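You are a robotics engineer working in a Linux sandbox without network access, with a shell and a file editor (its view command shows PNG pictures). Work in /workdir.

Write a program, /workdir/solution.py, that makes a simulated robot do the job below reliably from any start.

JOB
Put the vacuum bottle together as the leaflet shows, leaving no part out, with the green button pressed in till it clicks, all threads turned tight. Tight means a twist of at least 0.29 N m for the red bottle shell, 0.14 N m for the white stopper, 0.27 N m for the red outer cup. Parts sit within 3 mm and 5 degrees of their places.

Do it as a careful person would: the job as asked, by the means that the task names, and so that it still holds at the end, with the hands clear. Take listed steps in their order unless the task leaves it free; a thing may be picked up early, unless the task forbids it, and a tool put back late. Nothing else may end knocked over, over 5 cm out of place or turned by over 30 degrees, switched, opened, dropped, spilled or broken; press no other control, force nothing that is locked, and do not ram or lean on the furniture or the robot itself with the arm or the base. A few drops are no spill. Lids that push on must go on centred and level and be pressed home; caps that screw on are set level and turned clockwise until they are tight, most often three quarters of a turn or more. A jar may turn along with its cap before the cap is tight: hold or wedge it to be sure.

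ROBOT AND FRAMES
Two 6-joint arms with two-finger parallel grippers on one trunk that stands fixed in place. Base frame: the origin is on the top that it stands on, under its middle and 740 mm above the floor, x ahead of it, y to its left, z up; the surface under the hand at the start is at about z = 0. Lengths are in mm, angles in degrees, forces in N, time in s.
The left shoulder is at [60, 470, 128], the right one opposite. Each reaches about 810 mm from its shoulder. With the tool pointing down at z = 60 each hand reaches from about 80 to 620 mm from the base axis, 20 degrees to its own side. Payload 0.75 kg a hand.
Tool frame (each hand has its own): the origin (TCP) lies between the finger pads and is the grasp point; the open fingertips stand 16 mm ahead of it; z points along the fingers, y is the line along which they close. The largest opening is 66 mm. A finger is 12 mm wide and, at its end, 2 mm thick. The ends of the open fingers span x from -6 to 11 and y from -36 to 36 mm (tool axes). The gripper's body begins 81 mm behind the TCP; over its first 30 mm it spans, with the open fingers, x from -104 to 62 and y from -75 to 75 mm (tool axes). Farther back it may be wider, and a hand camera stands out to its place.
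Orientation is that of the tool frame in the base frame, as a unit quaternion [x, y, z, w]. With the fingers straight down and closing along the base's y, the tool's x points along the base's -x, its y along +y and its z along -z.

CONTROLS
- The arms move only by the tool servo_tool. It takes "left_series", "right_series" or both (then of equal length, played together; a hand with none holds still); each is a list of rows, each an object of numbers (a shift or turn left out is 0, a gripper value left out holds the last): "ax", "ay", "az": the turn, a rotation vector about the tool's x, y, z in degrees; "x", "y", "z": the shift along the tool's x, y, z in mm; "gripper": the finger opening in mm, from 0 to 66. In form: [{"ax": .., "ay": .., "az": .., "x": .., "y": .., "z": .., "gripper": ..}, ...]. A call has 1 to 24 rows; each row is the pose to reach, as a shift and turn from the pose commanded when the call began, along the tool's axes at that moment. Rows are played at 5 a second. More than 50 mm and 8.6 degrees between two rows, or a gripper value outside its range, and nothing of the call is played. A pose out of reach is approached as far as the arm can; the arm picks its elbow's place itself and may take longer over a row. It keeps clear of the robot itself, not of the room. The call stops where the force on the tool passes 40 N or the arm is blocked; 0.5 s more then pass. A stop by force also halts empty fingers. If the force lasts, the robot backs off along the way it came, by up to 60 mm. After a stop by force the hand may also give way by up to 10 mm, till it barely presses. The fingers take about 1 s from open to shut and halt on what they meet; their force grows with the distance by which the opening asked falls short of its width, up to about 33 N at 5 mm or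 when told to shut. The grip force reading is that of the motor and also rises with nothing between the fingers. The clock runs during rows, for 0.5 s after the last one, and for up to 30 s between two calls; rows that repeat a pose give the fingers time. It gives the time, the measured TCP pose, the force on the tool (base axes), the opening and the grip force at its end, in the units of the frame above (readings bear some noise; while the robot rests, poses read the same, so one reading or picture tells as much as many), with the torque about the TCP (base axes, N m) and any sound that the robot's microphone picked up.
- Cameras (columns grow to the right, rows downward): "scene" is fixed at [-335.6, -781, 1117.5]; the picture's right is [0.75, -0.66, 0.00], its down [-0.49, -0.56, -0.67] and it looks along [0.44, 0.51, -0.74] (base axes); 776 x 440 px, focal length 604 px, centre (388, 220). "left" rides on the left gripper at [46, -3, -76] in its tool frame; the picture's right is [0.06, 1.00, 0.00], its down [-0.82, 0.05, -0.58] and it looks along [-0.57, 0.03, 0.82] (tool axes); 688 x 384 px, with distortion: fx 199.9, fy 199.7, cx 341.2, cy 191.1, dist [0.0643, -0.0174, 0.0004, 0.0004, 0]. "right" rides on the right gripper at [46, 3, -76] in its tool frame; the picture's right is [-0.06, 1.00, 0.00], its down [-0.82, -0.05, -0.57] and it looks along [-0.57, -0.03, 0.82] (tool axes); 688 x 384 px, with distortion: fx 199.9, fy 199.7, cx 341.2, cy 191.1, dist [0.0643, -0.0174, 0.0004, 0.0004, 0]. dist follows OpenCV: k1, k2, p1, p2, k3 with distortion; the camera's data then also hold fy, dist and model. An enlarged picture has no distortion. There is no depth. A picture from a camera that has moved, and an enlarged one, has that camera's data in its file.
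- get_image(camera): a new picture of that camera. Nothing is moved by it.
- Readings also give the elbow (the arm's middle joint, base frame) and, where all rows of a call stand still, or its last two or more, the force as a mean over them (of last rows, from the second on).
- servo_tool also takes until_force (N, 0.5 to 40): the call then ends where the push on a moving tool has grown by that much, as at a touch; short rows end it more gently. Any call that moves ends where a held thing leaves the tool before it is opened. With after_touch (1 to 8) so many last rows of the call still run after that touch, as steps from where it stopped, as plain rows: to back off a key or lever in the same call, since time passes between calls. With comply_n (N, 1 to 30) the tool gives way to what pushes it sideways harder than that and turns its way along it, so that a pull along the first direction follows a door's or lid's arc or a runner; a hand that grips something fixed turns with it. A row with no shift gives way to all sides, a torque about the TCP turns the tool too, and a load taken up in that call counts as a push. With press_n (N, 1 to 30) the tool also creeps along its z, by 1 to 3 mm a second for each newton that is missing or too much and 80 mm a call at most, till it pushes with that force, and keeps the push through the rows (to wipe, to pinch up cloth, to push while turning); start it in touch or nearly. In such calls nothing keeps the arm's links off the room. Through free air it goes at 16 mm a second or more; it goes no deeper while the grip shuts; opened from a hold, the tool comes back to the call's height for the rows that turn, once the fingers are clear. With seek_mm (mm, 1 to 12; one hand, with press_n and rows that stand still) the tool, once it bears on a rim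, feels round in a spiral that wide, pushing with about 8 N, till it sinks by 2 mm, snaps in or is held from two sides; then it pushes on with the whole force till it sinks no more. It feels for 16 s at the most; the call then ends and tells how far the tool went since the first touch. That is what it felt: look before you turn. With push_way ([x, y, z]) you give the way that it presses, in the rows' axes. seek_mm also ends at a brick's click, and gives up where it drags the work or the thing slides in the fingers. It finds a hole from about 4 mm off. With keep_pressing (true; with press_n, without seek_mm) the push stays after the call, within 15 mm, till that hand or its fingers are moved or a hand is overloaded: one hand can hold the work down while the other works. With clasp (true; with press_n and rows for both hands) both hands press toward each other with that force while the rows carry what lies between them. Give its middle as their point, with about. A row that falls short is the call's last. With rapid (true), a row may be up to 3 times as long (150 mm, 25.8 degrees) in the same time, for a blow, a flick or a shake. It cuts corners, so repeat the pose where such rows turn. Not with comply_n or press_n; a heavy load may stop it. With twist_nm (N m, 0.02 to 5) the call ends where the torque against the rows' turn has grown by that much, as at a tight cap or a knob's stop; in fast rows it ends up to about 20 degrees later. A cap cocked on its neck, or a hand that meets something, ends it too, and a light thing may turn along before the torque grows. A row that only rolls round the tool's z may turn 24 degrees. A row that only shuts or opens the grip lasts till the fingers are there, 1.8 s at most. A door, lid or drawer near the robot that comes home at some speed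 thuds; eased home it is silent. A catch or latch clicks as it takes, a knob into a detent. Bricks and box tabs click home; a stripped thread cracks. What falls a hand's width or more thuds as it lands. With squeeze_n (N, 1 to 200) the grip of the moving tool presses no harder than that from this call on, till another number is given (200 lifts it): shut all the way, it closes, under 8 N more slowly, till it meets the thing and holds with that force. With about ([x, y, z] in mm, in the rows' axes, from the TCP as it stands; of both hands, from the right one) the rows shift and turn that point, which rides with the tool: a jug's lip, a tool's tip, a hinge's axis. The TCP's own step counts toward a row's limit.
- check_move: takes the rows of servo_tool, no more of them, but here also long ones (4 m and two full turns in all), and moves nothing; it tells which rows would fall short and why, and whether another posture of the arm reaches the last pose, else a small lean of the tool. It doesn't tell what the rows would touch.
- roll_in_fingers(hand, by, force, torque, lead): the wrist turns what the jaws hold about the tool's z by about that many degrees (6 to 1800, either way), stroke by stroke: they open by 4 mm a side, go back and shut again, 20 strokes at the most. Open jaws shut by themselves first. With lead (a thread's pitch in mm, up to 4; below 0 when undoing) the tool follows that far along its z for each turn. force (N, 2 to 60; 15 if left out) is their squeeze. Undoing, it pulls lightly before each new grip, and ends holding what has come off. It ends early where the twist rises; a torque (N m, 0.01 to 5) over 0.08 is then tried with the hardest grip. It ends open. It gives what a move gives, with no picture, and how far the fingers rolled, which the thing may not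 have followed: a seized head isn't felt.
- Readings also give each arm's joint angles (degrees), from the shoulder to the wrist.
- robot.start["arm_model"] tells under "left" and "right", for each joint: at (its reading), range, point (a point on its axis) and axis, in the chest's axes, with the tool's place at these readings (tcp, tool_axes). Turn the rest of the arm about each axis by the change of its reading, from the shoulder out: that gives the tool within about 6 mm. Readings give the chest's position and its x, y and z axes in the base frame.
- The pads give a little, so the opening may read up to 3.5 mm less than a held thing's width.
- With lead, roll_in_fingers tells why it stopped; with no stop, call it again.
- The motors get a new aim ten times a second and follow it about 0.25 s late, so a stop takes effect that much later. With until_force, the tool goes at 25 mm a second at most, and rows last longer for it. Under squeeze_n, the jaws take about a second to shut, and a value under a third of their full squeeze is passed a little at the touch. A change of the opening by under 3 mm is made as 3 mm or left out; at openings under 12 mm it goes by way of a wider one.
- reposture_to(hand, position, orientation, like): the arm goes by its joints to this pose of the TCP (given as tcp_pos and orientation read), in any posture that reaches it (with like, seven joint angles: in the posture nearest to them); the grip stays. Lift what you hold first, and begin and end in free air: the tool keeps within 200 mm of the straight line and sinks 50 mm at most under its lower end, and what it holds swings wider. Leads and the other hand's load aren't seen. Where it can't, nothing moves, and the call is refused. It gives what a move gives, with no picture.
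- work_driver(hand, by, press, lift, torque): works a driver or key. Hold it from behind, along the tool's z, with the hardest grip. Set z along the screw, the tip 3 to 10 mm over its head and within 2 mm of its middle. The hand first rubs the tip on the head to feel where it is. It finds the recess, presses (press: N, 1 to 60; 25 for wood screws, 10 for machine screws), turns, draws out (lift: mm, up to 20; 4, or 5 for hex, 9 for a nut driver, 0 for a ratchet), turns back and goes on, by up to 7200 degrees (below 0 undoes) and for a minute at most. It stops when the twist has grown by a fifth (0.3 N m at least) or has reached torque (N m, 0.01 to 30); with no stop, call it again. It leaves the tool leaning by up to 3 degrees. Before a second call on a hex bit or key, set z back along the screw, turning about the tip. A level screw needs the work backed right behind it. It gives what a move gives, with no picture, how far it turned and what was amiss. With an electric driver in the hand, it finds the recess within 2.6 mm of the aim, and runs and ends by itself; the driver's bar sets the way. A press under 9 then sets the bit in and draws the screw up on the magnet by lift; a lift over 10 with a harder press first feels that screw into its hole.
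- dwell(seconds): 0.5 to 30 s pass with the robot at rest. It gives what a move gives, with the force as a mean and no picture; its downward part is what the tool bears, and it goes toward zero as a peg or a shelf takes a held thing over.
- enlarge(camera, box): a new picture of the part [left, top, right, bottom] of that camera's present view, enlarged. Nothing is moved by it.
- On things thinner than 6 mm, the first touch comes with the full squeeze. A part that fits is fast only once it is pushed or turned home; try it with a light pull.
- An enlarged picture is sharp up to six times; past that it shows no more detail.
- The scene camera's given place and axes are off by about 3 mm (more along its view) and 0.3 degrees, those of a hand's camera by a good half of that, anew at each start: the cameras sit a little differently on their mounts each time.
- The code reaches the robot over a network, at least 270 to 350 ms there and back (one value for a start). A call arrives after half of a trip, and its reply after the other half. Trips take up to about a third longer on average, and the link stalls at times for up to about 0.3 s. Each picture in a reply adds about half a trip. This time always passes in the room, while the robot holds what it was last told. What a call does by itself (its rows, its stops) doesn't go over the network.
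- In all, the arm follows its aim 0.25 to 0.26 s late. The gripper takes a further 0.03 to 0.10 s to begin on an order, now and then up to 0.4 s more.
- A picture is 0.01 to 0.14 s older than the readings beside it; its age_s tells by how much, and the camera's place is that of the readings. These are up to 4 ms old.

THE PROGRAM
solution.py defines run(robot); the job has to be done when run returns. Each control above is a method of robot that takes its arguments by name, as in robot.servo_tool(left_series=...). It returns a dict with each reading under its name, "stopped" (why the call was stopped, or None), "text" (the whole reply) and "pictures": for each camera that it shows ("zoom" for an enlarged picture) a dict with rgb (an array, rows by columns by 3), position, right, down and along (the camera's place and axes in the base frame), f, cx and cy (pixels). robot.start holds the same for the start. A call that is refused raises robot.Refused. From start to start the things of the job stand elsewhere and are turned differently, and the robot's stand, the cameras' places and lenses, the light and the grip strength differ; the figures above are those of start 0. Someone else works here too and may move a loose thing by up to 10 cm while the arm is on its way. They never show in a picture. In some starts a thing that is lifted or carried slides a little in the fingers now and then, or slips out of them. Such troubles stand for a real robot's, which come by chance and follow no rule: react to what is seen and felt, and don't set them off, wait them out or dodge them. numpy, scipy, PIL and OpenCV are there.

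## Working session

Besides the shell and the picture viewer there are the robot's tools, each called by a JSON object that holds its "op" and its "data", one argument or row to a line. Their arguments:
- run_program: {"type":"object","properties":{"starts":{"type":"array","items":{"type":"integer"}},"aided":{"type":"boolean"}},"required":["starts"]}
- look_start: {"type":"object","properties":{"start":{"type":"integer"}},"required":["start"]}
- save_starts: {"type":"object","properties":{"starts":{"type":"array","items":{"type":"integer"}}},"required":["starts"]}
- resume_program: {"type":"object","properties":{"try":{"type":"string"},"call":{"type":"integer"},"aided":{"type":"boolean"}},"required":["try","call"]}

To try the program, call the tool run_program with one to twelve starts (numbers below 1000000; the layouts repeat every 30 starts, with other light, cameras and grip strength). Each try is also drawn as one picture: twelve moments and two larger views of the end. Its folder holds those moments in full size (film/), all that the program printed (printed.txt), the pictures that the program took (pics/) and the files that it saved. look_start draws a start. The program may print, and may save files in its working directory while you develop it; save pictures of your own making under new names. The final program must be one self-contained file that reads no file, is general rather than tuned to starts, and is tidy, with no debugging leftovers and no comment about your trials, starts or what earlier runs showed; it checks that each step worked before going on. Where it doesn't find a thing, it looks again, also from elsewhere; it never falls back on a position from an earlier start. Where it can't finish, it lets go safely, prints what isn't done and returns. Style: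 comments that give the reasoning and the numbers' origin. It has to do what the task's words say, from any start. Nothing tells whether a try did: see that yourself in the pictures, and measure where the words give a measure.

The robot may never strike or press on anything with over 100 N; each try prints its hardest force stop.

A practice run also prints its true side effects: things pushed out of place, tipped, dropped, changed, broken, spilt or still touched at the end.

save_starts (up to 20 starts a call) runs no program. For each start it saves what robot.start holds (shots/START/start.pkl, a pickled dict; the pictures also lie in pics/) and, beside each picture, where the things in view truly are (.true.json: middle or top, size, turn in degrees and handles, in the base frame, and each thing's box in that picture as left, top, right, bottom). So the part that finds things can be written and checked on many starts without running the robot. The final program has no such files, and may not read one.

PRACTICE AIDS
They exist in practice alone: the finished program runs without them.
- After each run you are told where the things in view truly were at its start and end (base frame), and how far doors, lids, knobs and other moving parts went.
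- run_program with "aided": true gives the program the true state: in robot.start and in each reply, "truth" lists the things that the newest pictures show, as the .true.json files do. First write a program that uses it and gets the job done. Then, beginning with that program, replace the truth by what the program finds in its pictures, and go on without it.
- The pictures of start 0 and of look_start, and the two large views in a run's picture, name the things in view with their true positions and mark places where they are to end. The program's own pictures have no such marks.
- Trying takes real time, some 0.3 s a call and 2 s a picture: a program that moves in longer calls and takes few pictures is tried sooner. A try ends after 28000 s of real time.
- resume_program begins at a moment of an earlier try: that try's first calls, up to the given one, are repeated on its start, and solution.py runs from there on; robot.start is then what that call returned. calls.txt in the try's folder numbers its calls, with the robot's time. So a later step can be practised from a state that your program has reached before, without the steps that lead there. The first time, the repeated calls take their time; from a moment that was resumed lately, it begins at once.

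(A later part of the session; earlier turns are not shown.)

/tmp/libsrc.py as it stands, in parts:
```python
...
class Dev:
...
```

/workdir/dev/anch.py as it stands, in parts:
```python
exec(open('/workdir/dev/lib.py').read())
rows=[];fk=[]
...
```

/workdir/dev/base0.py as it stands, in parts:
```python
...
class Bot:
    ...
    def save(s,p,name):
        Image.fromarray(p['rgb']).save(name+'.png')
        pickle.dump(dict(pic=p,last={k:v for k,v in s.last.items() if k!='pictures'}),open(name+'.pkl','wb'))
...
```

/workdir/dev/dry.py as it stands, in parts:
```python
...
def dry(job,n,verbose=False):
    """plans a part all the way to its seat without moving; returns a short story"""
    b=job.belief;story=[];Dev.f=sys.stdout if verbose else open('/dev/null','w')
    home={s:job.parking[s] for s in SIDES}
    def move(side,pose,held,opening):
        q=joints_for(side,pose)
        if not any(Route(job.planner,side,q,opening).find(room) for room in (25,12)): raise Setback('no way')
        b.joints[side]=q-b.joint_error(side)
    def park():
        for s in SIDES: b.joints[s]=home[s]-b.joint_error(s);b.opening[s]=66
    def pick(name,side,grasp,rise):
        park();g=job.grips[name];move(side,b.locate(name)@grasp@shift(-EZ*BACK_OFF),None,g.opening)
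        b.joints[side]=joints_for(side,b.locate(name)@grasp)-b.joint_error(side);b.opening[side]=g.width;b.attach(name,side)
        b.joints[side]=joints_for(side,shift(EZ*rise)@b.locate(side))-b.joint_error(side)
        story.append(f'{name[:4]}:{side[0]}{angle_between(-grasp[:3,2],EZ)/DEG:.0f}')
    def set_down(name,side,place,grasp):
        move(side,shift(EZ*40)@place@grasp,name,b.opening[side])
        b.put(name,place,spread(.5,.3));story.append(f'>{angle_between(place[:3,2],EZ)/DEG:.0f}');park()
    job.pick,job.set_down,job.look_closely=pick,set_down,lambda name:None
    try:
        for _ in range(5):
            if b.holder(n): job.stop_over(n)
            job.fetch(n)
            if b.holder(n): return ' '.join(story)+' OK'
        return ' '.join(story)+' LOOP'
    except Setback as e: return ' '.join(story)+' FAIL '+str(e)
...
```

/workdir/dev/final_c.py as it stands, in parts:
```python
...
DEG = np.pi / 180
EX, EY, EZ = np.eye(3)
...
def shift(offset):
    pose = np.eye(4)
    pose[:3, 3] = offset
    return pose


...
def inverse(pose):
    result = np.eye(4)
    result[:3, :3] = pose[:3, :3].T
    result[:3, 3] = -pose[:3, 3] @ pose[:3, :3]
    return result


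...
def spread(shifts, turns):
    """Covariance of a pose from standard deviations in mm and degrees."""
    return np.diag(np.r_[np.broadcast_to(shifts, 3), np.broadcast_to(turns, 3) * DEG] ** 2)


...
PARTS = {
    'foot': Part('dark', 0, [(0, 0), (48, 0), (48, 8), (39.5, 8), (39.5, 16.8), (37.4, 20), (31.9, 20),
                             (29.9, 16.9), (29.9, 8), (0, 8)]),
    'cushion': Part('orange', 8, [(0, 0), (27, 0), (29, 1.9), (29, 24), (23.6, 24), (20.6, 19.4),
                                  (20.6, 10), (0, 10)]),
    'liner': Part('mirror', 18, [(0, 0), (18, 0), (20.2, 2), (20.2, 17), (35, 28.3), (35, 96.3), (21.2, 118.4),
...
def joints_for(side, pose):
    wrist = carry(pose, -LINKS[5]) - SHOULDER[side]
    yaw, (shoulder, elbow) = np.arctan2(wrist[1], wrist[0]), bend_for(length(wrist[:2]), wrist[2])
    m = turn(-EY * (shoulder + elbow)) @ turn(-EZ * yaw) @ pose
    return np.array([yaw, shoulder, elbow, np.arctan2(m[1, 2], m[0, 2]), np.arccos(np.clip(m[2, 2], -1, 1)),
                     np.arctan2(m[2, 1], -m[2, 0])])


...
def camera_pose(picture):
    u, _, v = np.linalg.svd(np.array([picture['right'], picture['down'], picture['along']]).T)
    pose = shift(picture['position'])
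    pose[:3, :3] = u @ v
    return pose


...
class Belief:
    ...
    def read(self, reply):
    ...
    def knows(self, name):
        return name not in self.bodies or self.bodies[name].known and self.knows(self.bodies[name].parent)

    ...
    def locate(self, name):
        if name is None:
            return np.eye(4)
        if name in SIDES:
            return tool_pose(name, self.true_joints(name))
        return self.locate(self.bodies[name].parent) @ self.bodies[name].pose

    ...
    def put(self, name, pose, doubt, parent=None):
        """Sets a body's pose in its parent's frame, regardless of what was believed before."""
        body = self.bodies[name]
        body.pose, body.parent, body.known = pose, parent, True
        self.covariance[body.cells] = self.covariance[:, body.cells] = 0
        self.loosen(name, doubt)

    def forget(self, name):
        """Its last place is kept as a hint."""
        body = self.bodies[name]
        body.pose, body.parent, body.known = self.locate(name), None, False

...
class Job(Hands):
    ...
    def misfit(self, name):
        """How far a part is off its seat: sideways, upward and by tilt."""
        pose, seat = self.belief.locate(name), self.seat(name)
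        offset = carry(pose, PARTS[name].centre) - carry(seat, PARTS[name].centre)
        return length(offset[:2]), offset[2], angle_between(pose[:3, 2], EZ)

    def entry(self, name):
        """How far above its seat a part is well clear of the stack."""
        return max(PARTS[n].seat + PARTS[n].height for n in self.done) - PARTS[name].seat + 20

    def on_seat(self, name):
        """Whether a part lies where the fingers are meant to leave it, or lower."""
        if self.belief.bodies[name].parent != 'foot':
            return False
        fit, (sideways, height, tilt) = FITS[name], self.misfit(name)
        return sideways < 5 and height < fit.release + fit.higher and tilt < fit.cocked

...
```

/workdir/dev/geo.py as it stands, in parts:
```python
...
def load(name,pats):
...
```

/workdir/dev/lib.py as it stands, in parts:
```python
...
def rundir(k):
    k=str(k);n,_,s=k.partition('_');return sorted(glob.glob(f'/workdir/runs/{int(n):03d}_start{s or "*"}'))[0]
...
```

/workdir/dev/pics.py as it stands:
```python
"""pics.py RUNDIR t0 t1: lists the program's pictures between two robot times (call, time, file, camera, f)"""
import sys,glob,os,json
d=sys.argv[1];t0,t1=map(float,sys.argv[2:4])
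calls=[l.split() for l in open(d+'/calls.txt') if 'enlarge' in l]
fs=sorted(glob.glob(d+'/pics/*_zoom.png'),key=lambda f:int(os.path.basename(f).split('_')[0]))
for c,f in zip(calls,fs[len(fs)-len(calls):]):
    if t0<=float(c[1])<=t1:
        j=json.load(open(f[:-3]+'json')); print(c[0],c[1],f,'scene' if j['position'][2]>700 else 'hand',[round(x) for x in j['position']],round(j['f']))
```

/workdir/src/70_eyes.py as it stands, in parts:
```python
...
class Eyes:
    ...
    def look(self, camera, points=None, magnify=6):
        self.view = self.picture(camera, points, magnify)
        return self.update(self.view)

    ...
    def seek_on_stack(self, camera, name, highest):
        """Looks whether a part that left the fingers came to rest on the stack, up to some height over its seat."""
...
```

```bash
cd /workdir && python3 dev/pics.py runs/058_start3034 560 700; cat dev/mont.py; cat dev/lib.py; grep -n "'bumper'" src/*.py | cut -c1-200
```

```text
328 562.0 runs/058_start3034/pics/373_zoom.png hand [418, -234, 127] 362
331 570.2 runs/058_start3034/pics/376_zoom.png hand [235, -2, 287] 190
332 571.0 runs/058_start3034/pics/377_zoom.png scene [-292, -956, 978] 2122
338 578.5 runs/058_start3034/pics/384_zoom.png hand [239, -2, 269] 308
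340 580.5 runs/058_start3034/pics/386_zoom.png hand [240, -2, 269] 308
352 601.1 runs/058_start3034/pics/398_zoom.png hand [240, -5, 204] 341
361 624.0 runs/058_start3034/pics/408_zoom.png hand [185, -55, 169] 190
362 624.8 runs/058_start3034/pics/409_zoom.png hand [185, -55, 169] 191
365 634.6 runs/058_start3034/pics/412_zoom.png scene [-292, -956, 978] 1528
366 635.3 runs/058_start3034/pics/413_zoom.png scene [-292, -956, 978] 1166
367 636.1 runs/058_start3034/pics/414_zoom.png scene [-292, -956, 978] 1899
370 644.3 runs/058_start3034/pics/418_zoom.png hand [258, 136, 322] 190
371 645.1 runs/058_start3034/pics/419_zoom.png hand [258, 136, 322] 608
374 653.9 runs/058_start3034/pics/422_zoom.png scene [-292, -956, 978] 1523
375 654.7 runs/058_start3034/pics/423_zoom.png scene [-292, -956, 978] 1166
376 655.5 runs/058_start3034/pics/424_zoom.png scene [-292, -956, 978] 1899
379 663.8 runs/058_start3034/pics/427_zoom.png hand [259, 136, 323] 190
380 664.6 runs/058_start3034/pics/428_zoom.png hand [259, 136, 323] 608
383 673.4 runs/058_start3034/pics/431_zoom.png scene [-292, -956, 978] 1523
384 674.2 runs/058_start3034/pics/432_zoom.png scene [-292, -956, 978] 1166
385 674.9 runs/058_start3034/pics/433_zoom.png scene [-292, -956, 978] 1899
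388 683.2 runs/058_start3034/pics/437_zoom.png hand [259, 136, 323] 190
389 684.0 runs/058_start3034/pics/438_zoom.png hand [259, 136, 323] 602
392 692.8 runs/058_start3034/pics/441_zoom.png scene [-292, -956, 978] 1523
393 693.5 runs/058_start3034/pics/442_zoom.png scene [-292, -956, 978] 1166
394 694.2 runs/058_start3034/pics/443_zoom.png scene [-292, -956, 978] 1899
import sys
from PIL import Image
def mont(files,out,cols=2,scale=1.0,rot=0):
    ims=[Image.open(f).convert('RGB').rotate(rot) for f in files]
    w=max(i.width for i in ims);h=max(i.height for i in ims)
    W=Image.new('RGB',(w*cols,h*((len(ims)+cols-1)//cols)))
    for i,m in enumerate(ims): W.paste(m,((i%cols)*w,(i//cols)*h))
    if scale!=1: W=W.resize((int(W.width*scale),int(W.height*scale)),Image.LANCZOS)
    W.save(out)
if __name__=='__main__':
    mont(sys.argv[4:],sys.argv[1],int(sys.argv[2]),float(sys.argv[3]))
import sys,glob,pickle,json,os
os.environ['OPENBLAS_NUM_THREADS']='1'
from PIL import Image
src='\n\n'.join(open(f).read() for f in sorted(glob.glob('/workdir/src/*.py')))+'\n'+open('/workdir/dev/hooks.py').read()
open('/tmp/libsrc.py','w').write(src);exec(compile(src,'/tmp/libsrc.py','exec'))
Dev.f=sys.stdout;Dev.snap=False
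def rundir(k):
    k=str(k);n,_,s=k.partition('_');return sorted(glob.glob(f'/workdir/runs/{int(n):03d}_start{s or "*"}'))[0]
def load_pic(d,n,kind='zoom'):
    calls=[x['n'] for x in pickle.load(open(d+'/data.pkl','rb')) if x['control']=='enlarge'];fs=sorted(glob.glob(d+'/pics/*_zoom.png'),key=lambda f:int(os.path.basename(f).split('_')[0]))
    f=fs[len(fs)-len(calls)+calls.index(n)];j=json.load(open(f[:-3]+'json'));j['rgb']=np.array(Image.open(f).convert('RGB'));return j
_B=None
def snapshot(k,n):
    global _B
    d=rundir(k);s=pickle.load(open(f'{d}/s{n:03d}.pkl','rb'))
    b=Belief(pickle.load(open('/workdir/shots/0/start.pkl','rb')) if _B is None else _B)
    if _B is None: _B=pickle.load(open('/workdir/shots/0/start.pkl','rb'))
    restore(b,s['state']);Dev.fresh=s['truth'];Dev.truth.update(s['truth'])
    return b,View(s['camera'],load_pic(d,n))
def crop(view,pieces,size=760,dots=True,gamma=.7):
    e=Edges(view,pieces,[]);lo,hi=e.pixels.min(0)-12,e.pixels.max(0)+12;c=(lo+hi)/2;s=size/(hi-lo).max();W=int(min(size,(hi-lo)[0]*s+20))
    M=np.array([[s,0,W/2-s*c[0]],[0,s,size/2-s*c[1]]])
    im=cv2.warpAffine((255*(view.rgb/255.)**gamma).astype(np.uint8),M,(W,size),flags=cv2.INTER_CUBIC)
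    if dots:
        for u in (e.pixels-c)*s+[W/2,size/2]: cv2.circle(im,tuple((u*16).astype(int)),14,(0,255,255),-1,cv2.LINE_AA,4)
    return im
def row(ims,out='/tmp/a.png'): cv2.imwrite(out,np.hstack(ims)[...,::-1])
src/20_shapes.py:172:    'bumper': Part('dark', 8, [(44.9, 0), (48, 0), (48, 30), (44.9, 30), (44, 27.7), (44, 0.9)]),
src/20_shapes.py:183:REVERSIBLE = ('gasket', 'bumper')  # the same either way up
src/65_plan.py:37:    'bumper': Grip(4, 20, 30, (0, 46), most_lean=60),
src/80_job.py:240:    'bumper': Fit([172], 110, push=0),
src/80_job.py:252:PRESSES = {'cushion': (50, 0, 12), 'liner': (27, 0, 8), 'gasket': (35.5, 0, 24), 'bumper': (0, 46.5, 20),
src/80_job.py:476:        if name == 'bumper':  # it slides on out of this hand's sight
src/80_job.py:674:        play = {'cushion': 0.6, 'liner': 0.8, 'gasket': 1, 'bumper': 0.8, 'ring': 1.2, 'strainer': 1, 'inner cup': 1.2}
```

```bash
cd /workdir && p=runs/058_start3034/pics && python3 - <<'E'
from PIL import Image
import numpy as np
p='/workdir/runs/058_start3034/pics/'
ims=[Image.open(p+f'{n}_zoom.png').convert('RGB') for n in (386,398,408,409,412,419)]
W=Image.new('RGB',(1552,440*3))
for i,m in enumerate(ims):
    a=(255*(np.array(m)/255.)**.65).astype('uint8');W.paste(Image.fromarray(a),((i%2)*776,(i//2)*440))
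W.save('/tmp/a.png')
E
sed -n 338,366p runs/058_start3034/calls.txt | tr '\n' ';'; ls runs/058_start3034
```

```text
338 578.5 s enlarge;339 580.2 s servo_tool;340 580.5 s enlarge;341 582.3 s servo_tool;342 584.1 s servo_tool;343 585.9 s servo_tool;344 588.0 s servo_tool;345 589.8 s servo_tool;346 591.8 s servo_tool;347 593.6 s servo_tool;348 595.7 s servo_tool;349 597.5 s servo_tool;350 599.2 s servo_tool;351 600.8 s servo_tool;352 601.1 s enlarge;353 602.8 s servo_tool;354 604.8 s servo_tool;355 606.7 s servo_tool;356 610.7 s servo_tool;357 614.5 s servo_tool;358 618.9 s servo_tool;359 622.7 s servo_tool;360 623.7 s reposture_to;361 624.0 s enlarge;362 624.8 s enlarge;363 630.4 s servo_tool;364 634.3 s servo_tool;365 634.6 s enlarge;366 635.3 s enlarge;calls.txt
film
film.png
pics
printed.txt
solution.py
```

View /tmp/a.png

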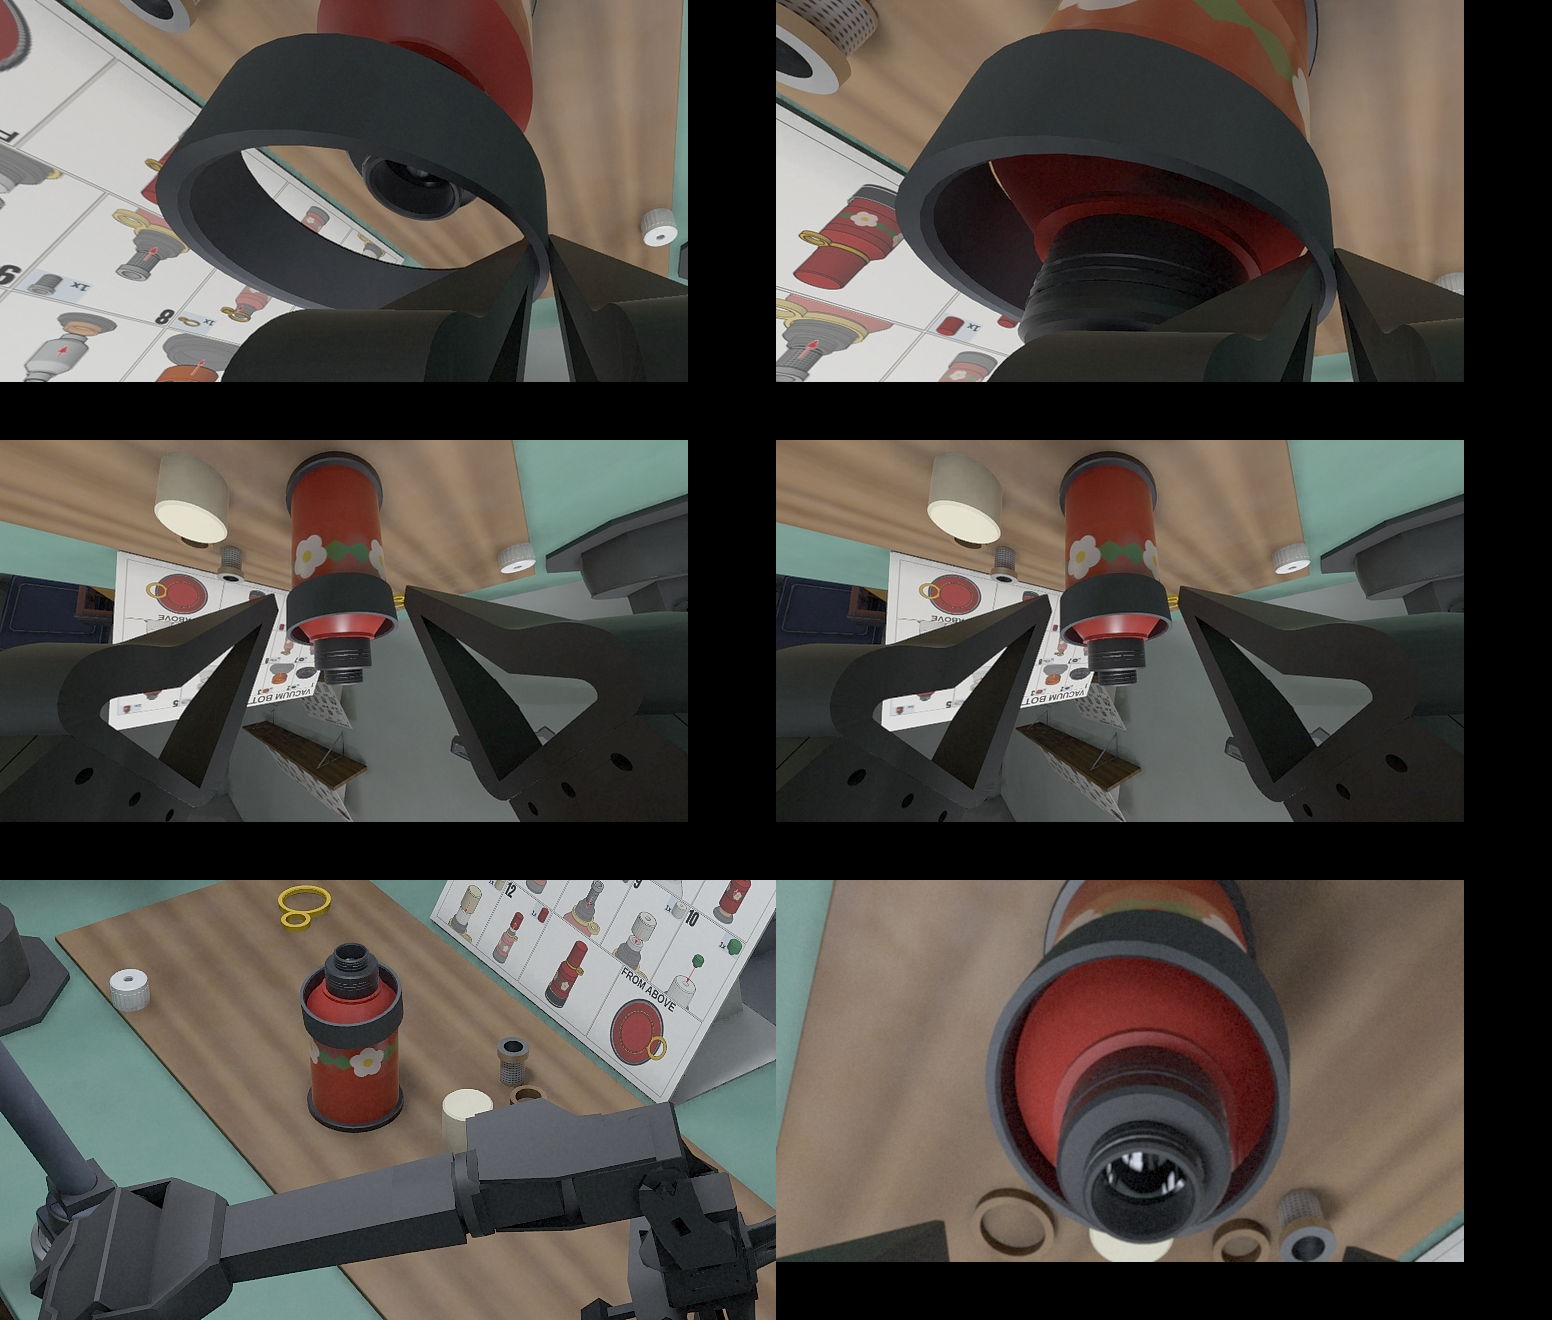

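{"op": "save_starts", "data": {
  "starts": [3034]
}}

```text
shots/3034: start.pkl, pics/000_scene.true.json, pics/000_right.true.json, pics/000_left.true.json
```

```bash
cd /workdir && sed -n 160,186p src/20_shapes.py; grep -n "def pressing_pose" -A10 src/*.py; grep -n "def best_station" -A42 src/65_plan.py; grep -n "def leans" -A4 src/*.py; cat dev/hooks.py
```

```text
PARTS = {
    'foot': Part('dark', 0, [(0, 0), (48, 0), (48, 8), (39.5, 8), (39.5, 16.8), (37.4, 20), (31.9, 20),
                             (29.9, 16.9), (29.9, 8), (0, 8)]),
    'cushion': Part('orange', 8, [(0, 0), (27, 0), (29, 1.9), (29, 24), (23.6, 24), (20.6, 19.4),
                                  (20.6, 10), (0, 10)]),
    'liner': Part('mirror', 18, [(0, 0), (18, 0), (20.2, 2), (20.2, 17), (35, 28.3), (35, 96.3), (21.2, 118.4),
                                 (21.2, 123.4), (16.4, 123.4), (16.4, 143.5), (15.2, 145), (14.3, 145),
                                 (13.2, 143), (13.2, 100), (0, 100)]),
    'gasket': Part('white', 141.4, [(18, 0), (21, 0), (21, 11), (18, 11), (16.9, 9.4), (16.9, 1.4)]),
    'shell': Part('red', 8, [(41.1, 0), (43, 0), (43, 114.6), (28.4, 136), (24.9, 136), (24.9, 160), (16.6, 160),
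                             (16.6, 171.2), (16, 172), (13.2, 172), (13.2, 157), (22, 157), (22, 138),
                             (39.7, 114), (39.7, 2)]),
    'bumper': Part('dark', 8, [(44.9, 0), (48, 0), (48, 30), (44.9, 30), (44, 27.7), (44, 0.9)]),
    'ring': Part('yellow', 143, [(26.5, 0), (31, 0), (31, 8), (26.5, 8)], tube(11, 17, 6, (44, 0, 1))),
    'strainer': Part('metal', 146, [(0, 0), (11, 0), (11.8, 0.7), (11.8, 34), (16, 34), (16, 43), (9.6, 43),
                                    (9.6, 3), (0, 3)]),
    'stopper': Part('white', 169, [(17.9, 0), (20, 0), (20, 27.3), (18.4, 29), (5.5, 29), (4.3, 26.8),
                                   (4.3, 23), (0, 23), (0, 20), (16.9, 20), (16.9, 1.8)]),
    'button': Part('green', 193, [(0, 0), (2.9, 0), (3.9, 0.8), (3.9, 5), (9, 5), (9, 12.7), (7.5, 14.5),
                                  (0, 14.5)]),
    'inner cup': Part('cream', 168, [(21.5, 0), (24, 0), (24, 41.8), (22, 44), (0, 44), (0, 41), (21.5, 41)]),
    'outer cup': Part('red', 151, [(26.5, 0), (29.5, 0), (29.5, 62.7), (27.6, 65), (0, 65), (0, 62), (26.5, 62)]),
}
REVERSIBLE = ('gasket', 'bumper')  # the same either way up
TALL = ('liner', 'shell')


src/65_plan.py:58:def pressing_pose(point, lean):
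src/65_plan.py-59-    """The hand in a part's frame with the lowest spot of its fingertips on a point."""
src/65_plan.py-60-    return shift(point) @ turn(EY * (np.pi + lean)) @ shift(4.5 * np.sign(lean) * EX - FINGERTIP)
src/65_plan.py-61-
src/65_plan.py-62-
src/65_plan.py-63-def strain(joints):
src/65_plan.py-64-    """How awkward a posture is: a stretched elbow or wrist makes small moves coarse."""
src/65_plan.py-65-    if leeway(joints) < 0:
src/65_plan.py-66-        return np.inf
src/65_plan.py-67-    return (3 * max(0, 1 - (joints[2] - LOWEST[2]) / (35 * DEG)) ** 2
src/65_plan.py-68-            + 3 * max(0, 1 - leeway(joints) / (15 * DEG)) ** 2 + 0.2 * joints[3] ** 2 + 0.1 * joints[5] ** 2)
129:    def best_station(self, side, name, base, opening, part_pose, rise):
130-        """The cheapest way to turn a grasp about the axis of a part that is at part_pose and is
131-        lifted or lowered by rise: (cost, hand in the part's frame)."""
132-        options = []
133-        for azimuth in [0] if name == 'ring' else ALL_ROUND:
134-            pose = part_pose @ turn(EZ * azimuth) @ base
135-            poses = [pose, pose @ shift(-EZ * BACK_OFF), shift(EZ * rise) @ pose]
136-            postures = np.array([joints_for(side, p) for p in poses])
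137-            if np.ptp(postures, axis=0).max() < 70 * DEG:
138-                # A closing line that is not level would put one finger under the part.
139-                options.append((max(map(strain, postures)) + 20 * pose[2, 1] ** 2, poses))
140-        best = (np.inf, None)
141-        for cost, poses in sorted(options, key=lambda option: option[0]):
142-            if cost >= best[0]:
143-                break
144-            # Fingertips that would touch the floor keep up to 3 mm higher.
145-            sunk = np.clip(0.8 - clearance(skin_of(hand_pieces(poses[0], opening)[1:]), self.floor()), 0, 3)
146-            poses = [shift(EZ * sunk) @ pose for pose in poses]
147-            cost += 3 * sunk + self.station_cost(side, poses, opening, name, part_pose)
148-            if cost < best[0]:
149-                best = (cost, inverse(part_pose) @ poses[0])
150-        return best
151-
152-    def stations(self, name, grip, pose, rise, letting_go=False):
153-        """best_station() as a function of the way to take a part: (side, lean, reverse)."""
154-        opening = grip.width + 6 if letting_go else grip.opening
155-        return functools.cache(lambda side, lean, reverse: self.best_station(
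156-            side, name, grip.pose(lean * DEG, reverse), opening, pose, rise))
157-
158-    @staticmethod
159-    def cheapest(grip, take, put, tilt):
160-        """The best way to take a part that rests at some tilt from one of two stations and put it at
161-        the other: (cost, side, grasp)."""
162-        best, inverted = (np.inf, None, None), tilt > 130 * DEG
163-        sizes = [] if inverted else list(range(0, grip.most_lean + 1, 15))
164-        # Near the table the hand can lean 50 degrees to the camera's side and 40 to the other: just a quarter turn.
165-        if tilt > 60 * DEG and not any(grip.offset):
166-            sizes += [130, 120, 150, 165, 180] if inverted else [105, 120, 130]
167-        for lean, side, reverse in itertools.product(leans(sizes), SIDES, {False, any(grip.offset)}):
168-            cost = 0 if inverted else (lean / 30) ** 2
169-            for station in (take, put):
170-                if cost < best[0]:
171-                    cost += station(side, lean, reverse)[0]
src/65_plan.py:54:def leans(sizes):
src/65_plan.py-55-    return list(dict.fromkeys(sign * size for size in sizes for sign in (1, -1)))
src/65_plan.py-56-
src/65_plan.py-57-
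src/65_plan.py-58-def pressing_pose(point, lean):
# ======================= development hooks =======================
import pickle, time, json, base64, zlib
np.set_printoptions(precision=2, suppress=True, linewidth=220)
TRUE_NAMES = dict(zip(PARTS, ['bottle foot','orange cushion','bottle liner','white gasket','red bottle shell','grey bumper ring','yellow carrying ring','tea strainer','white stopper','green pouring button','cream inner cup','red outer cup']))
class Dev:
    f = None; calls = 0; data = []; truth = {}; fresh = {}; t = 0; marks = []; snap = True
def log(*a):
    if Dev.f is None: Dev.f = open('log.txt', 'w', buffering=1)
    print(f'[{Dev.calls} {Dev.t:.0f}s]', *[f'{x:.2f}' if isinstance(x, float) else np.array(x) if isinstance(x, tuple) and x and isinstance(x[0], float) else x for x in a], file=Dev.f)
def _wrap(cls, name):
    def deco(fn):
        old = getattr(cls, name)
        setattr(cls, name, lambda self, *a, **k: fn(old, self, *a, **k))
    return deco
@_wrap(Arms, 'call')
def _(old, self, control, **k):
    try: r = old(self, control, **k)
    except Exception as e:
        Dev.calls += 1; log('REFUSED', control, e); raise
    Dev.calls += 1; Dev.t = r.get('time', Dev.t)
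    if 'truth' in r and r.get('pictures'):
        Dev.fresh = {t['name']: t for t in r['truth']}; Dev.truth.update(Dev.fresh)
    Dev.data.append(dict(n=Dev.calls, control=control, args=k, aim=dict(self.aim), q=dict(self.belief.joints), err=self.belief.offsets.copy(),
                         r={a: b for a, b in r.items() if a != 'pictures'}))
    extra = [l for l in r['text'].split('\n') if not l.startswith(('left', 'right', 'chest', 'time')) and l.strip()]
    if control != 'enlarge':
        side = k.get('hand') or ('left' if 'left_series' in k else 'right')
        log('  .', control[:5], side[0], len(k.get(side + '_series', [])), 'tcp', self.belief.locate(side)[:3, 3].round(1), 'lag', (self.aim[side] - self.belief.joints[side]) / DEG,
            'F', r[side + '_force'], 'M', r[side + '_wrist_torque'], 'w', r[side + '_width'], r[side + '_finger_force'], r['stopped'] or '', ' | '.join(extra)[:400])
    return r
def true_error(belief, name):
    t = Dev.fresh.get(TRUE_NAMES.get(name))
    if not t or not belief.knows(name): return ''
    T = belief.locate(name); c = carry(T, PARTS[name].middle if name == 'ring' else PARTS[name].centre)
    return f"err{(c - t['centre']).round(1)} tilt {angle_between(T[:3, 2], EZ) / DEG:.1f}/{t['tilt']}"
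@_wrap(Belief, 'match')
def _(old, self, view, name, *a, **k):
    m = old(self, view, name, *a, **k); m.name = name; m.taken = False
    if m.quality:
        m.jump = twist_between(self.relative(name, view.camera), m.pose, self.pivot(name)); Dev.marks.append(m)
    return m
@_wrap(Belief, 'accept')
def _(old, self, view, name, m):
    m.taken = True; old(self, view, name, m)
def draw(view, marks, path):
    im = np.ascontiguousarray(cv2.resize((255 * (view.rgb / 255.) ** .75).astype(np.uint8), None, fx=1.25, fy=1.25, interpolation=cv2.INTER_CUBIC)[..., ::-1])
    for m in marks:
        for u, s in zip(view.project(m.edges.points), m.support):
            cv2.circle(im, tuple((((u + .5) * 1.25 - .5) * 16).astype(int)), 13, ((255, 255, 0) if s > .4 else (255, 90, 0)) if m.taken else (255, 0, 255), -1, cv2.LINE_AA, 4)
    cv2.putText(im, path.split('.')[0], (4, 16), 0, .55, (0, 255, 255), 1, cv2.LINE_AA)
    cv2.imwrite(path, im, [cv2.IMWRITE_JPEG_QUALITY, 88])
def state_of(b):
    return dict(offsets=b.offsets.copy(), covariance=b.covariance.copy(), joints=dict(b.joints), opening=dict(b.opening), bodies={n: (o.parent, o.pose, o.known) for n, o in b.bodies.items()})
def restore(b, s):
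    b.offsets, b.covariance, b.joints, b.opening = s['offsets'].copy(), s['covariance'].copy(), dict(s['joints']), dict(s['opening'])
    for n, (p, T, *k) in s['bodies'].items(): b.bodies[n].parent, b.bodies[n].pose, b.bodies[n].known = p, T, (k or [True])[0]
@_wrap(Eyes, 'update')
def _(old, self, view, *a, **k):
    Dev.marks = []
    if Dev.snap: pickle.dump(dict(state=state_of(self.belief), camera=view.camera, truth=Dev.fresh), open(f's{Dev.calls:03d}.pkl', 'wb'))
    out = old(self, view, *a, **k)
    log('LOOK', view.camera, f'f{view.focal:.0f}')
    for m in Dev.marks:
        log('     ', '+' if m.taken else '-', f'{m.name:10s} q{m.quality:.2f} vis{m.share:.2f} n{len(m.edges)} sur{m.surprise:.1f} jump', m.jump[:3].round(1), (m.jump[3:] / DEG).round(1), true_error(self.belief, m.name))
    for side in SIDES:
        if view.camera.startswith(side): log('      joints', self.belief.offsets[self.belief.errors[side]] / DEG)
    draw(view, Dev.marks, f'v{Dev.calls:03d}.jpg')
    return out
def true_pose(name):
    t = Dev.truth[TRUE_NAMES[name]]; P = PARTS[name]
    T = turn(EZ * t['yaw'] * DEG) @ turn(EY * (t['tilt'] * DEG if t['tilt'] in (90, 180) else 0))
    return shift(np.array(t['centre'])) @ T @ shift(-(P.middle if name == 'ring' else P.centre))
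def checkpoint(job, tag):
    a = job.arms
    pickle.dump(dict(state=state_of(job.belief), mounts=job.belief.mounts, aim=a.aim, bias=a.bias, adrift=a.adrift, calls=Dev.calls, truth=Dev.truth,
                     lenses={c: (v.focal, v.centre, v.size) for c, v in job.eyes.lenses.items()}, gains={c: v.gain for c, v in job.eyes.lenses.items()},
                     job={k: v for k, v in vars(job).items() if k not in ('belief', 'arms', 'eyes', 'planner', 'grips')}), open(f'ck_{tag}.pkl', 'wb'))
    return ''
def resumed(robot):
    c = pickle.loads(zlib.decompress(base64.b64decode(RESUME)))
    robot.start['pictures'] = {k: dict(rgb=np.zeros((s[1], s[0], 3), np.uint8), f=f, cx=m[0] + .5, cy=m[1] + .5, position=[0, 0, 0], right=EX, down=EY, along=EZ) for k, (f, m, s) in c['lenses'].items()}
    for side in SIDES:
        q = c['state']['joints'][side]
        robot.start.setdefault(side + '_joint angles', list(np.insert(q / DEG * READING_SIGN[side], 2, 0))); robot.start.setdefault(side + '_tcp_pos', tool_pose(side, q)[:3, 3]); robot.start.setdefault(side + '_width', 0)
    job = Job(robot); a = job.arms
    restore(job.belief, c['state']); job.belief.mounts = c['mounts']; a.aim, a.bias, a.adrift = c['aim'], c['bias'], c['adrift']
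    for k, g in c['gains'].items(): job.eyes.lenses[k].gain = g
    vars(job).update(c['job']); Dev.calls = c['calls']; Dev.truth = c['truth']
    return job
def experiment(job):
    job.assemble(); job.leave(); print('left', list(PARTS)[len(job.done):])
_run = run
def run(robot):
    if 'truth' in robot.start: Dev.truth = {t['name']: t for t in robot.start['truth']}
    t0 = time.process_time()
    try: experiment(resumed(robot)) if 'RESUME' in globals() else _run(robot)
    except Exception:
        import traceback; log(traceback.format_exc()); print(traceback.format_exc()[-200:])
    finally:
        log('END cpu', time.process_time() - t0); pickle.dump(Dev.data, open('data.pkl', 'wb'))
```

```bash
cd /workdir && cat > /tmp/rp2.py <<'E'
exec(open('/workdir/dev/lib.py').read())
d=rundir('58_3034');os.chdir('/tmp')
def pic(n):
    j=json.load(open(f'{d}/pics/{n}_zoom.json'));j['rgb']=np.array(Image.open(f'{d}/pics/{n}_zoom.png').convert('RGB'));return j
class R:
    start=pickle.load(open('/workdir/shots/3034/start.pkl','rb'))
    class Refused(Exception): pass
    queue=[]
    def enlarge(self,**k): return dict(pictures=dict(zoom=pic(R.queue.pop(0))),text='')
j=Job(R());b=j.belief;e=j.eyes
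b.put('board',shift((363,60,0)),spread((2,2,.3),(.05,.05,.5)))
b.put('foot',shift((309,59,8)),spread((2,2,.4),(.4,.4,5)))
for n in list(PARTS)[1:5]: b.put(n,shift(EZ*PARTS[n].seat),spread(.5,(.5,.5,5)),'foot')
j.done=list(PARTS)[:5]
Dev.f=open('/dev/null','w')
for n in (412,422,431):
    b.forget('bumper');R.queue=[n];e.seek_on_stack('scene','bumper',j.entry('bumper')-20)
    print(b.knows('bumper'),np.array(j.misfit('bumper'))/[1,1,DEG],b.locate('bumper')[:3,2],j.on_seat('bumper'))
E
python3 /tmp/rp2.py; grep -l "PRESS bumper" runs/*/log.txt
```

```text
True [ 1.13 97.89  5.98] [-0.09 -0.05  0.99] True
True [ 1.59 98.71  6.46] [-0.1  -0.05  0.99] True
True [ 1.91 98.95  6.55] [-0.1  -0.05  0.99] True
runs/029_start7/log.txt
runs/030_start61/log.txt
runs/047_start2031/log.txt
```

```bash
cd /workdir && cat >> /tmp/rp2.py <<'E'
b.forget('bumper')
for n in (408,):
    b.joints['right']=joints_for('right',camera_pose(pic(n))@inverse(b.mounts['right'][0]));R.queue=[n];print(e.look('right'))
R.queue=[409];e.seek_on_stack('right','bumper',j.entry('bumper')-20)
print('hand',b.knows('bumper'),np.array(j.misfit('bumper'))/[1,1,DEG],b.locate('bumper')[:3,2],j.on_seat('bumper'))
R.queue=[412];e.look('scene');print('then scene',np.array(j.misfit('bumper'))/[1,1,DEG],j.on_seat('bumper'))
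E
python3 /tmp/rp2.py | tail -3; for r in 030_start61 047_start2031; do echo $r; grep -n "bumper" runs/$r/log.txt | grep "ON SEAT\|PRESS\|SEATED\|SETBACK\|DOWN" | cut -c1-150; awk '/PRESS bumper/{p=1} p&&/PUSH/{print} /SEATED\? bumper/{p=0}' runs/$r/log.txt | cut -c1-110 | (head -6; echo ...; tail -4); done; grep -h "DOWN? bumper" runs/04[79]*/log.txt runs/055*/log.txt | awk '{print $(NF)}' | tr -d ']' | sort -n | tr '\n' ' '
```

```text
['right', 'board', 'shell', 'foot']
hand True [ 1.98 99.4   7.54] [-0.12 -0.05  0.99] False
then scene [ 1.8  99.41  7.61] False
030_start61
1874:[556 956s] ON SEAT? bumper 1.47 96.31 5.21
1875:[556 956s] PRESS bumper 15.07 ('right',) (-75,)
1944:[579 1005s] SEATED? bumper 0.77 94.38 6.10
1945:[579 1005s] SETBACK bumper it is not home
1949:[581 1012s] ON SEAT? bumper 0.77 94.38 6.10
1950:[581 1012s] ON SEAT? bumper 0.77 94.38 6.10
1951:[581 1012s] PRESS bumper 15.07 ('right',) (-75,)
2023:[607 1060s] SEATED? bumper 0.75 93.51 5.87
2024:[607 1060s] SETBACK bumper it is not home
2028:[609 1067s] ON SEAT? bumper 0.75 93.51 5.87
2029:[609 1067s] ON SEAT? bumper 0.75 93.51 5.87
2030:[609 1067s] PRESS bumper 15.07 ('right',) (-75,)
2099:[632 1111s] SEATED? bumper 0.65 92.14 6.54
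2100:[632 1111s] SETBACK bumper it is not home
2104:[634 1119s] ON SEAT? bumper 0.65 92.14 6.54
2105:[634 1119s] ON SEAT? bumper 0.65 92.14 6.54
2106:[634 1119s] PRESS bumper 15.07 ('right',) (-75,)
2174:[656 1161s] SEATED? bumper 0.59 91.26 6.52
2175:[656 1161s] SETBACK bumper it is not home
2179:[658 1169s] ON SEAT? bumper 0.59 91.26 6.52
2180:[658 1169s] ON SEAT? bumper 0.59 91.26 6.52
2181:[658 1169s] PRESS bumper 15.07 ('right',) (-75,)
2250:[681 1212s] SEATED? bumper 0.84 89.91 6.80
2251:[681 1212s] SETBACK bumper it is not home
2255:[683 1220s] ON SEAT? bumper 0.84 89.91 6.80
2256:[683 1220s] ON SEAT? bumper 0.84 89.91 6.80
2257:[683 1220s] PRESS bumper 15.07 ('right',) (-75,)
2324:[704 1261s] SEATED? bumper 0.86 89.15 6.42
2325:[704 1261s] SETBACK bumper it is not home
2329:[706 1269s] ON SEAT? bumper 0.86 89.15 6.42
2330:[706 1269s] ON SEAT? bumper 0.86 89.15 6.42
2331:[706 1269s] PRESS bumper 15.07 ('right',) (-75,)
2401:[728 1312s] SEATED? bumper 0.59 -0.59 0.50
[565 979s] PUSH 4 sunk 4.46 off [-1.93 -0.11] F [0.2, 2.1, 4.2] None
[566 981s] PUSH 4 sunk 5.12 off [-2.27 -0.13] F [-2.9, -2.5, 9.3] None
[567 982s] PUSH 9 sunk 5.42 off [-2.23 -0.07] F [-0.4, -0.6, 13.1] None
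[568 984s] PUSH 14 sunk 5.79 off [-2.04  0.14] F [-0.7, -1.3, 18.5] None
[569 985s] PUSH 19 sunk 6.16 off [-1.96  0.17] F [0.3, -0.8, 23.3] None
[570 987s] PUSH 20 sunk 6.52 off [-1.86  0.18] F [-3.1, -3.2, 23.3] None
...
047_start2031
1308:[360 654s] DOWN? bumper [  0.61 109.08   0.4 ]
1339:[370 677s] ON SEAT? bumper 0.81 90.06 4.08
1340:[370 677s] PRESS bumper 15.78 ('right',) (-75,)
1433:[401 746s] SEATED? bumper [ 0.77 -1.11  0.04]
[382 710s] PUSH 4 sunk 6.16 off [-1.51  0.66] F [0.4, 0.4, 7.3] None
[383 711s] PUSH 4 sunk 7.27 off [-0.5   1.09] F [-0.2, 1.9, 7.9] None
[384 713s] PUSH 9 sunk 7.86 off [-0.08  1.19] F [0.0, 2.2, 12.8] None
[385 714s] PUSH 14 sunk 8.24 off [-0.58  1.7 ] F [-0.2, 0.7, 20.4] None
[386 716s] PUSH 19 sunk 8.51 off [-0.86  1.99] F [-0.3, 2.0, 22.0] None
[387 717s] PUSH 20 sunk 8.82 off [-0.98  1.97] F [-0.6, 1.2, 23.3] None
...
   0.02 0.06 0.09 0.16 0.17 0.17 0.21 0.23 0.26 0.26 0.26 0.27 0.28 0.28 0.29 0.31 0.32 0.33 0.36 0.41 0.41 0.42 0.43 0.43 0.43 0.45 0.52 0.61 0.64 0.78 1.54 1.79 
```

```bash
cd /workdir && sed -n 70,128p src/65_plan.py; grep -n "def hand_pieces" -B14 -A12 src/*.py | cut -d- -f2- | cut -c1-150; grep -n "^ALL_ROUND\|^FINGERTIP\|^PAD\|^BACK_OFF" src/*.py; grep -n "best_station" src/*.py | cut -c1-170; awk '/PRESS bumper/{p=1} p&&/PUSH/{print} /SEATED\? bumper/{p=0}' runs/047_start2031/log.txt | cut -c1-80 | sed -n 6,12p; grep "bumper" runs/029_start7/log.txt | grep "ON SEAT\|PRESS\|SEATED\|SETBACK" | head -5 | cut -c1-120
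```

```text
class Planner:
    def __init__(self, belief):
        self.belief = belief
        self.random = np.random.default_rng(0)
        self.misses = []  # where a hand has stood without getting hold of a part: other grasps come first

    def obstacles(self, side, without=(), with_other_arm=True):
        """All but the table, the board and the cloth."""
        board = self.belief.locate('board')
        pieces = [(LEAFLET, board), (WALL, board), (MAST, np.eye(4))]
        pieces += self.belief.body_pieces(['board', *without])
        pieces += self.belief.robot_pieces(other(side))[:None if with_other_arm else 1]
        return pieces

    def floor(self):
        return GROUND + [(BOARD, self.belief.locate('board'))]

    def cloth(self, flattened=0):
        """It fills only a part of its outline, and the fingers may brush its hem."""
        return [(CLOTH, self.belief.locate('board') @ shift((0, -25, -flattened)))]

    def gap(self, side, joints, opening, pieces, load=None):
        """The least distance of an arm, and of the points it carries, from the pieces and its own pedestal."""
        arm = arm_pieces(side, joints, opening)
        points = skin_of(arm[1:])
        if load is not None:
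            points = np.r_[points, carry(arm[2][1], load)]
        return min(clearance(np.r_[skin_of(arm[:1]), points], pieces),
                   clearance(points, [(PEDESTAL, shift(SHOULDER[side]))]))

    def station_cost(self, side, poses, opening, name, part_pose):
        """The cost of a hand's standing at a part (the first pose) and coming by the other poses."""
        postures = [joints_for(side, pose) for pose in poses]
        hand = hand_pieces(poses[0], opening)
        if (clearance(skin_of(hand[1:]), self.floor()) < 0.3 or clearance(skin_of(hand[:1]), self.floor()) < 8
                or clearance(skin_of(hand[:1]), [(PARTS[name], part_pose)]) < 5):
            return np.inf
        on_stack = self.belief.stack()
        placing = length(part_pose[:2, 3] - self.belief.locate('foot')[:2, 3]) < 5
        pieces = self.obstacles(side, [name] + (on_stack if placing else []), False)
        gap = min(self.gap(side, joints, opening, pieces) for joints in postures)
        if placing:
            stack = [(PARTS[n], self.belief.locate(n)) for n in on_stack if n != name]
            if clearance(skin_of(hand[1:]), stack) < 0.3:
                return np.inf
            gap = min(gap, clearance(skin_of(hand[:1]), stack))
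        if gap < 2:
            return np.inf
        # A part that lies on its side rolls off the table at the lightest touch.
        rolling = [(PARTS[n], self.belief.locate(n)) for n in PARTS
                   if n != name and self.belief.knows(n) and abs(self.belief.locate(n)[2, 2]) < 0.5]
        spare = min(self.gap(side, joints, opening, rolling) for joints in postures) if rolling else 70
        cloth = self.gap(side, postures[0], opening, self.cloth())
        risks = [clearance(skin_of(hand[1:]), [(BRINK, self.belief.locate('board'))]) < 0]
        for twist in (twist_between(miss, poses[0]) for miss in self.misses):
            risks.append(length(twist[:3]) < 15 and length(twist[3:]) < 25 * DEG)
        return 30 / min(gap, max(cloth, 6)) + max(0, 6 - cloth) / 5 + 150 / spare - 2.5 + 2 * sum(risks)

79-FINGER_ROOT = np.array(list(itertools.product((-28, 28), (6.5, 26), (-43, -56)))
80-                       + list(itertools.product((-19, 19), (6, 25), (-33, -75))))
81-FINGERS = {sign: Shape(Block(FINGER_CORNERS * [1, sign, 1], [(0, 1), (2, 3), (3, 4)]),
82-                       Block(FINGER_ROOT * [1, sign, 1]), step=9) for sign in (1, -1)}
83-FINGERTIP = np.array([3.6, 0, 16])
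84-PAD = np.array([2.5, 0, 13])  # where the fingers bear on what they hold
85-# Rail, camera, bracket and motors, in the tool's frame.
86-PALM = Shape(box((-21, 21), (-77, 77), (-100, -73)), box((20, 62), (-12, 12), (-95, -78)),
87-             box((-106, -25), (-23, 23), (-137, -90)), box((-38, 38), (-38, 38), (-200, -100)), step=16)
88-PEDESTAL = Shape(rod(75, 170, (0, 0, -128)), rod(120, 25, (0, 0, -128)), step=100)
89-UPPER_ARM = Shape(rod(45, 300), rod(62, 90, (35, 0, 250)), step=40)
90-FOREARM = Shape(rod(28, 300), rod(42, 140, (0, 0, 190)), rod(50, 90), step=30)
91-
92-
src/30_arm.py:93:def hand_pieces(pose, opening):
94-    return [(PALM, pose)] + [(FINGERS[sign], pose @ shift(EY * sign * opening / 2)) for sign in (1, -1)]
95-
96-
97-def arm_pieces(side, joints, opening):
98-    frames = chain(side, joints)
99-    return [(UPPER_ARM, frames[1]), (FOREARM, frames[2])] + hand_pieces(frames[6], opening)
100-
101-
102-def skin_of(pieces):
103-    return np.concatenate([carry(pose, shape.skin) for shape, pose in pieces])
104-
105-
src/30_arm.py:83:FINGERTIP = np.array([3.6, 0, 16])
src/30_arm.py:84:PAD = np.array([2.5, 0, 13])  # where the fingers bear on what they hold
src/65_plan.py:48:ALL_ROUND = np.arange(0, 360, 15) * DEG
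src/65_plan.py:50:BACK_OFF = 45  # the hand waits this far back from a grasp
src/65_plan.py:129:    def best_station(self, side, name, base, opening, part_pose, rise):
src/65_plan.py:153:        """best_station() as a function of the way to take a part: (side, lean, reverse)."""
src/65_plan.py:155:        return functools.cache(lambda side, lean, reverse: self.best_station(
src/80_job.py:59:            cost, hand = self.planner.best_station(side, 'foot', base, FULL_OPENING, shift(spot), 0)
src/80_job.py:441:            name, lambda place: self.planner.best_station(side, name, base, self.grips[name].width + 6, place, 40))
src/80_job.py:455:            _, grasp = self.planner.best_station(side, name, base, GRIPS[name].width + 6,
src/80_job.py:538:                more, grasp = self.planner.best_station(side, name, base(lean), opening, self.seat(name), height + 30)
[387 717s] PUSH 20 sunk 8.82 off [-0.98  1.97] F [-0.6, 1.2, 23.3] None
[396 700s] SETBACK bumper it is not seen on the bottle
[400 700s] ON SEAT? bumper 4.41 3.37 0.74
[400 700s] SETBACK bumper no hand can get at it
[400 700s] ON SEAT? bumper 4.41 3.37 0.74
[403 700s] ON SEAT? bumper 3.93 2.69 0.92
```

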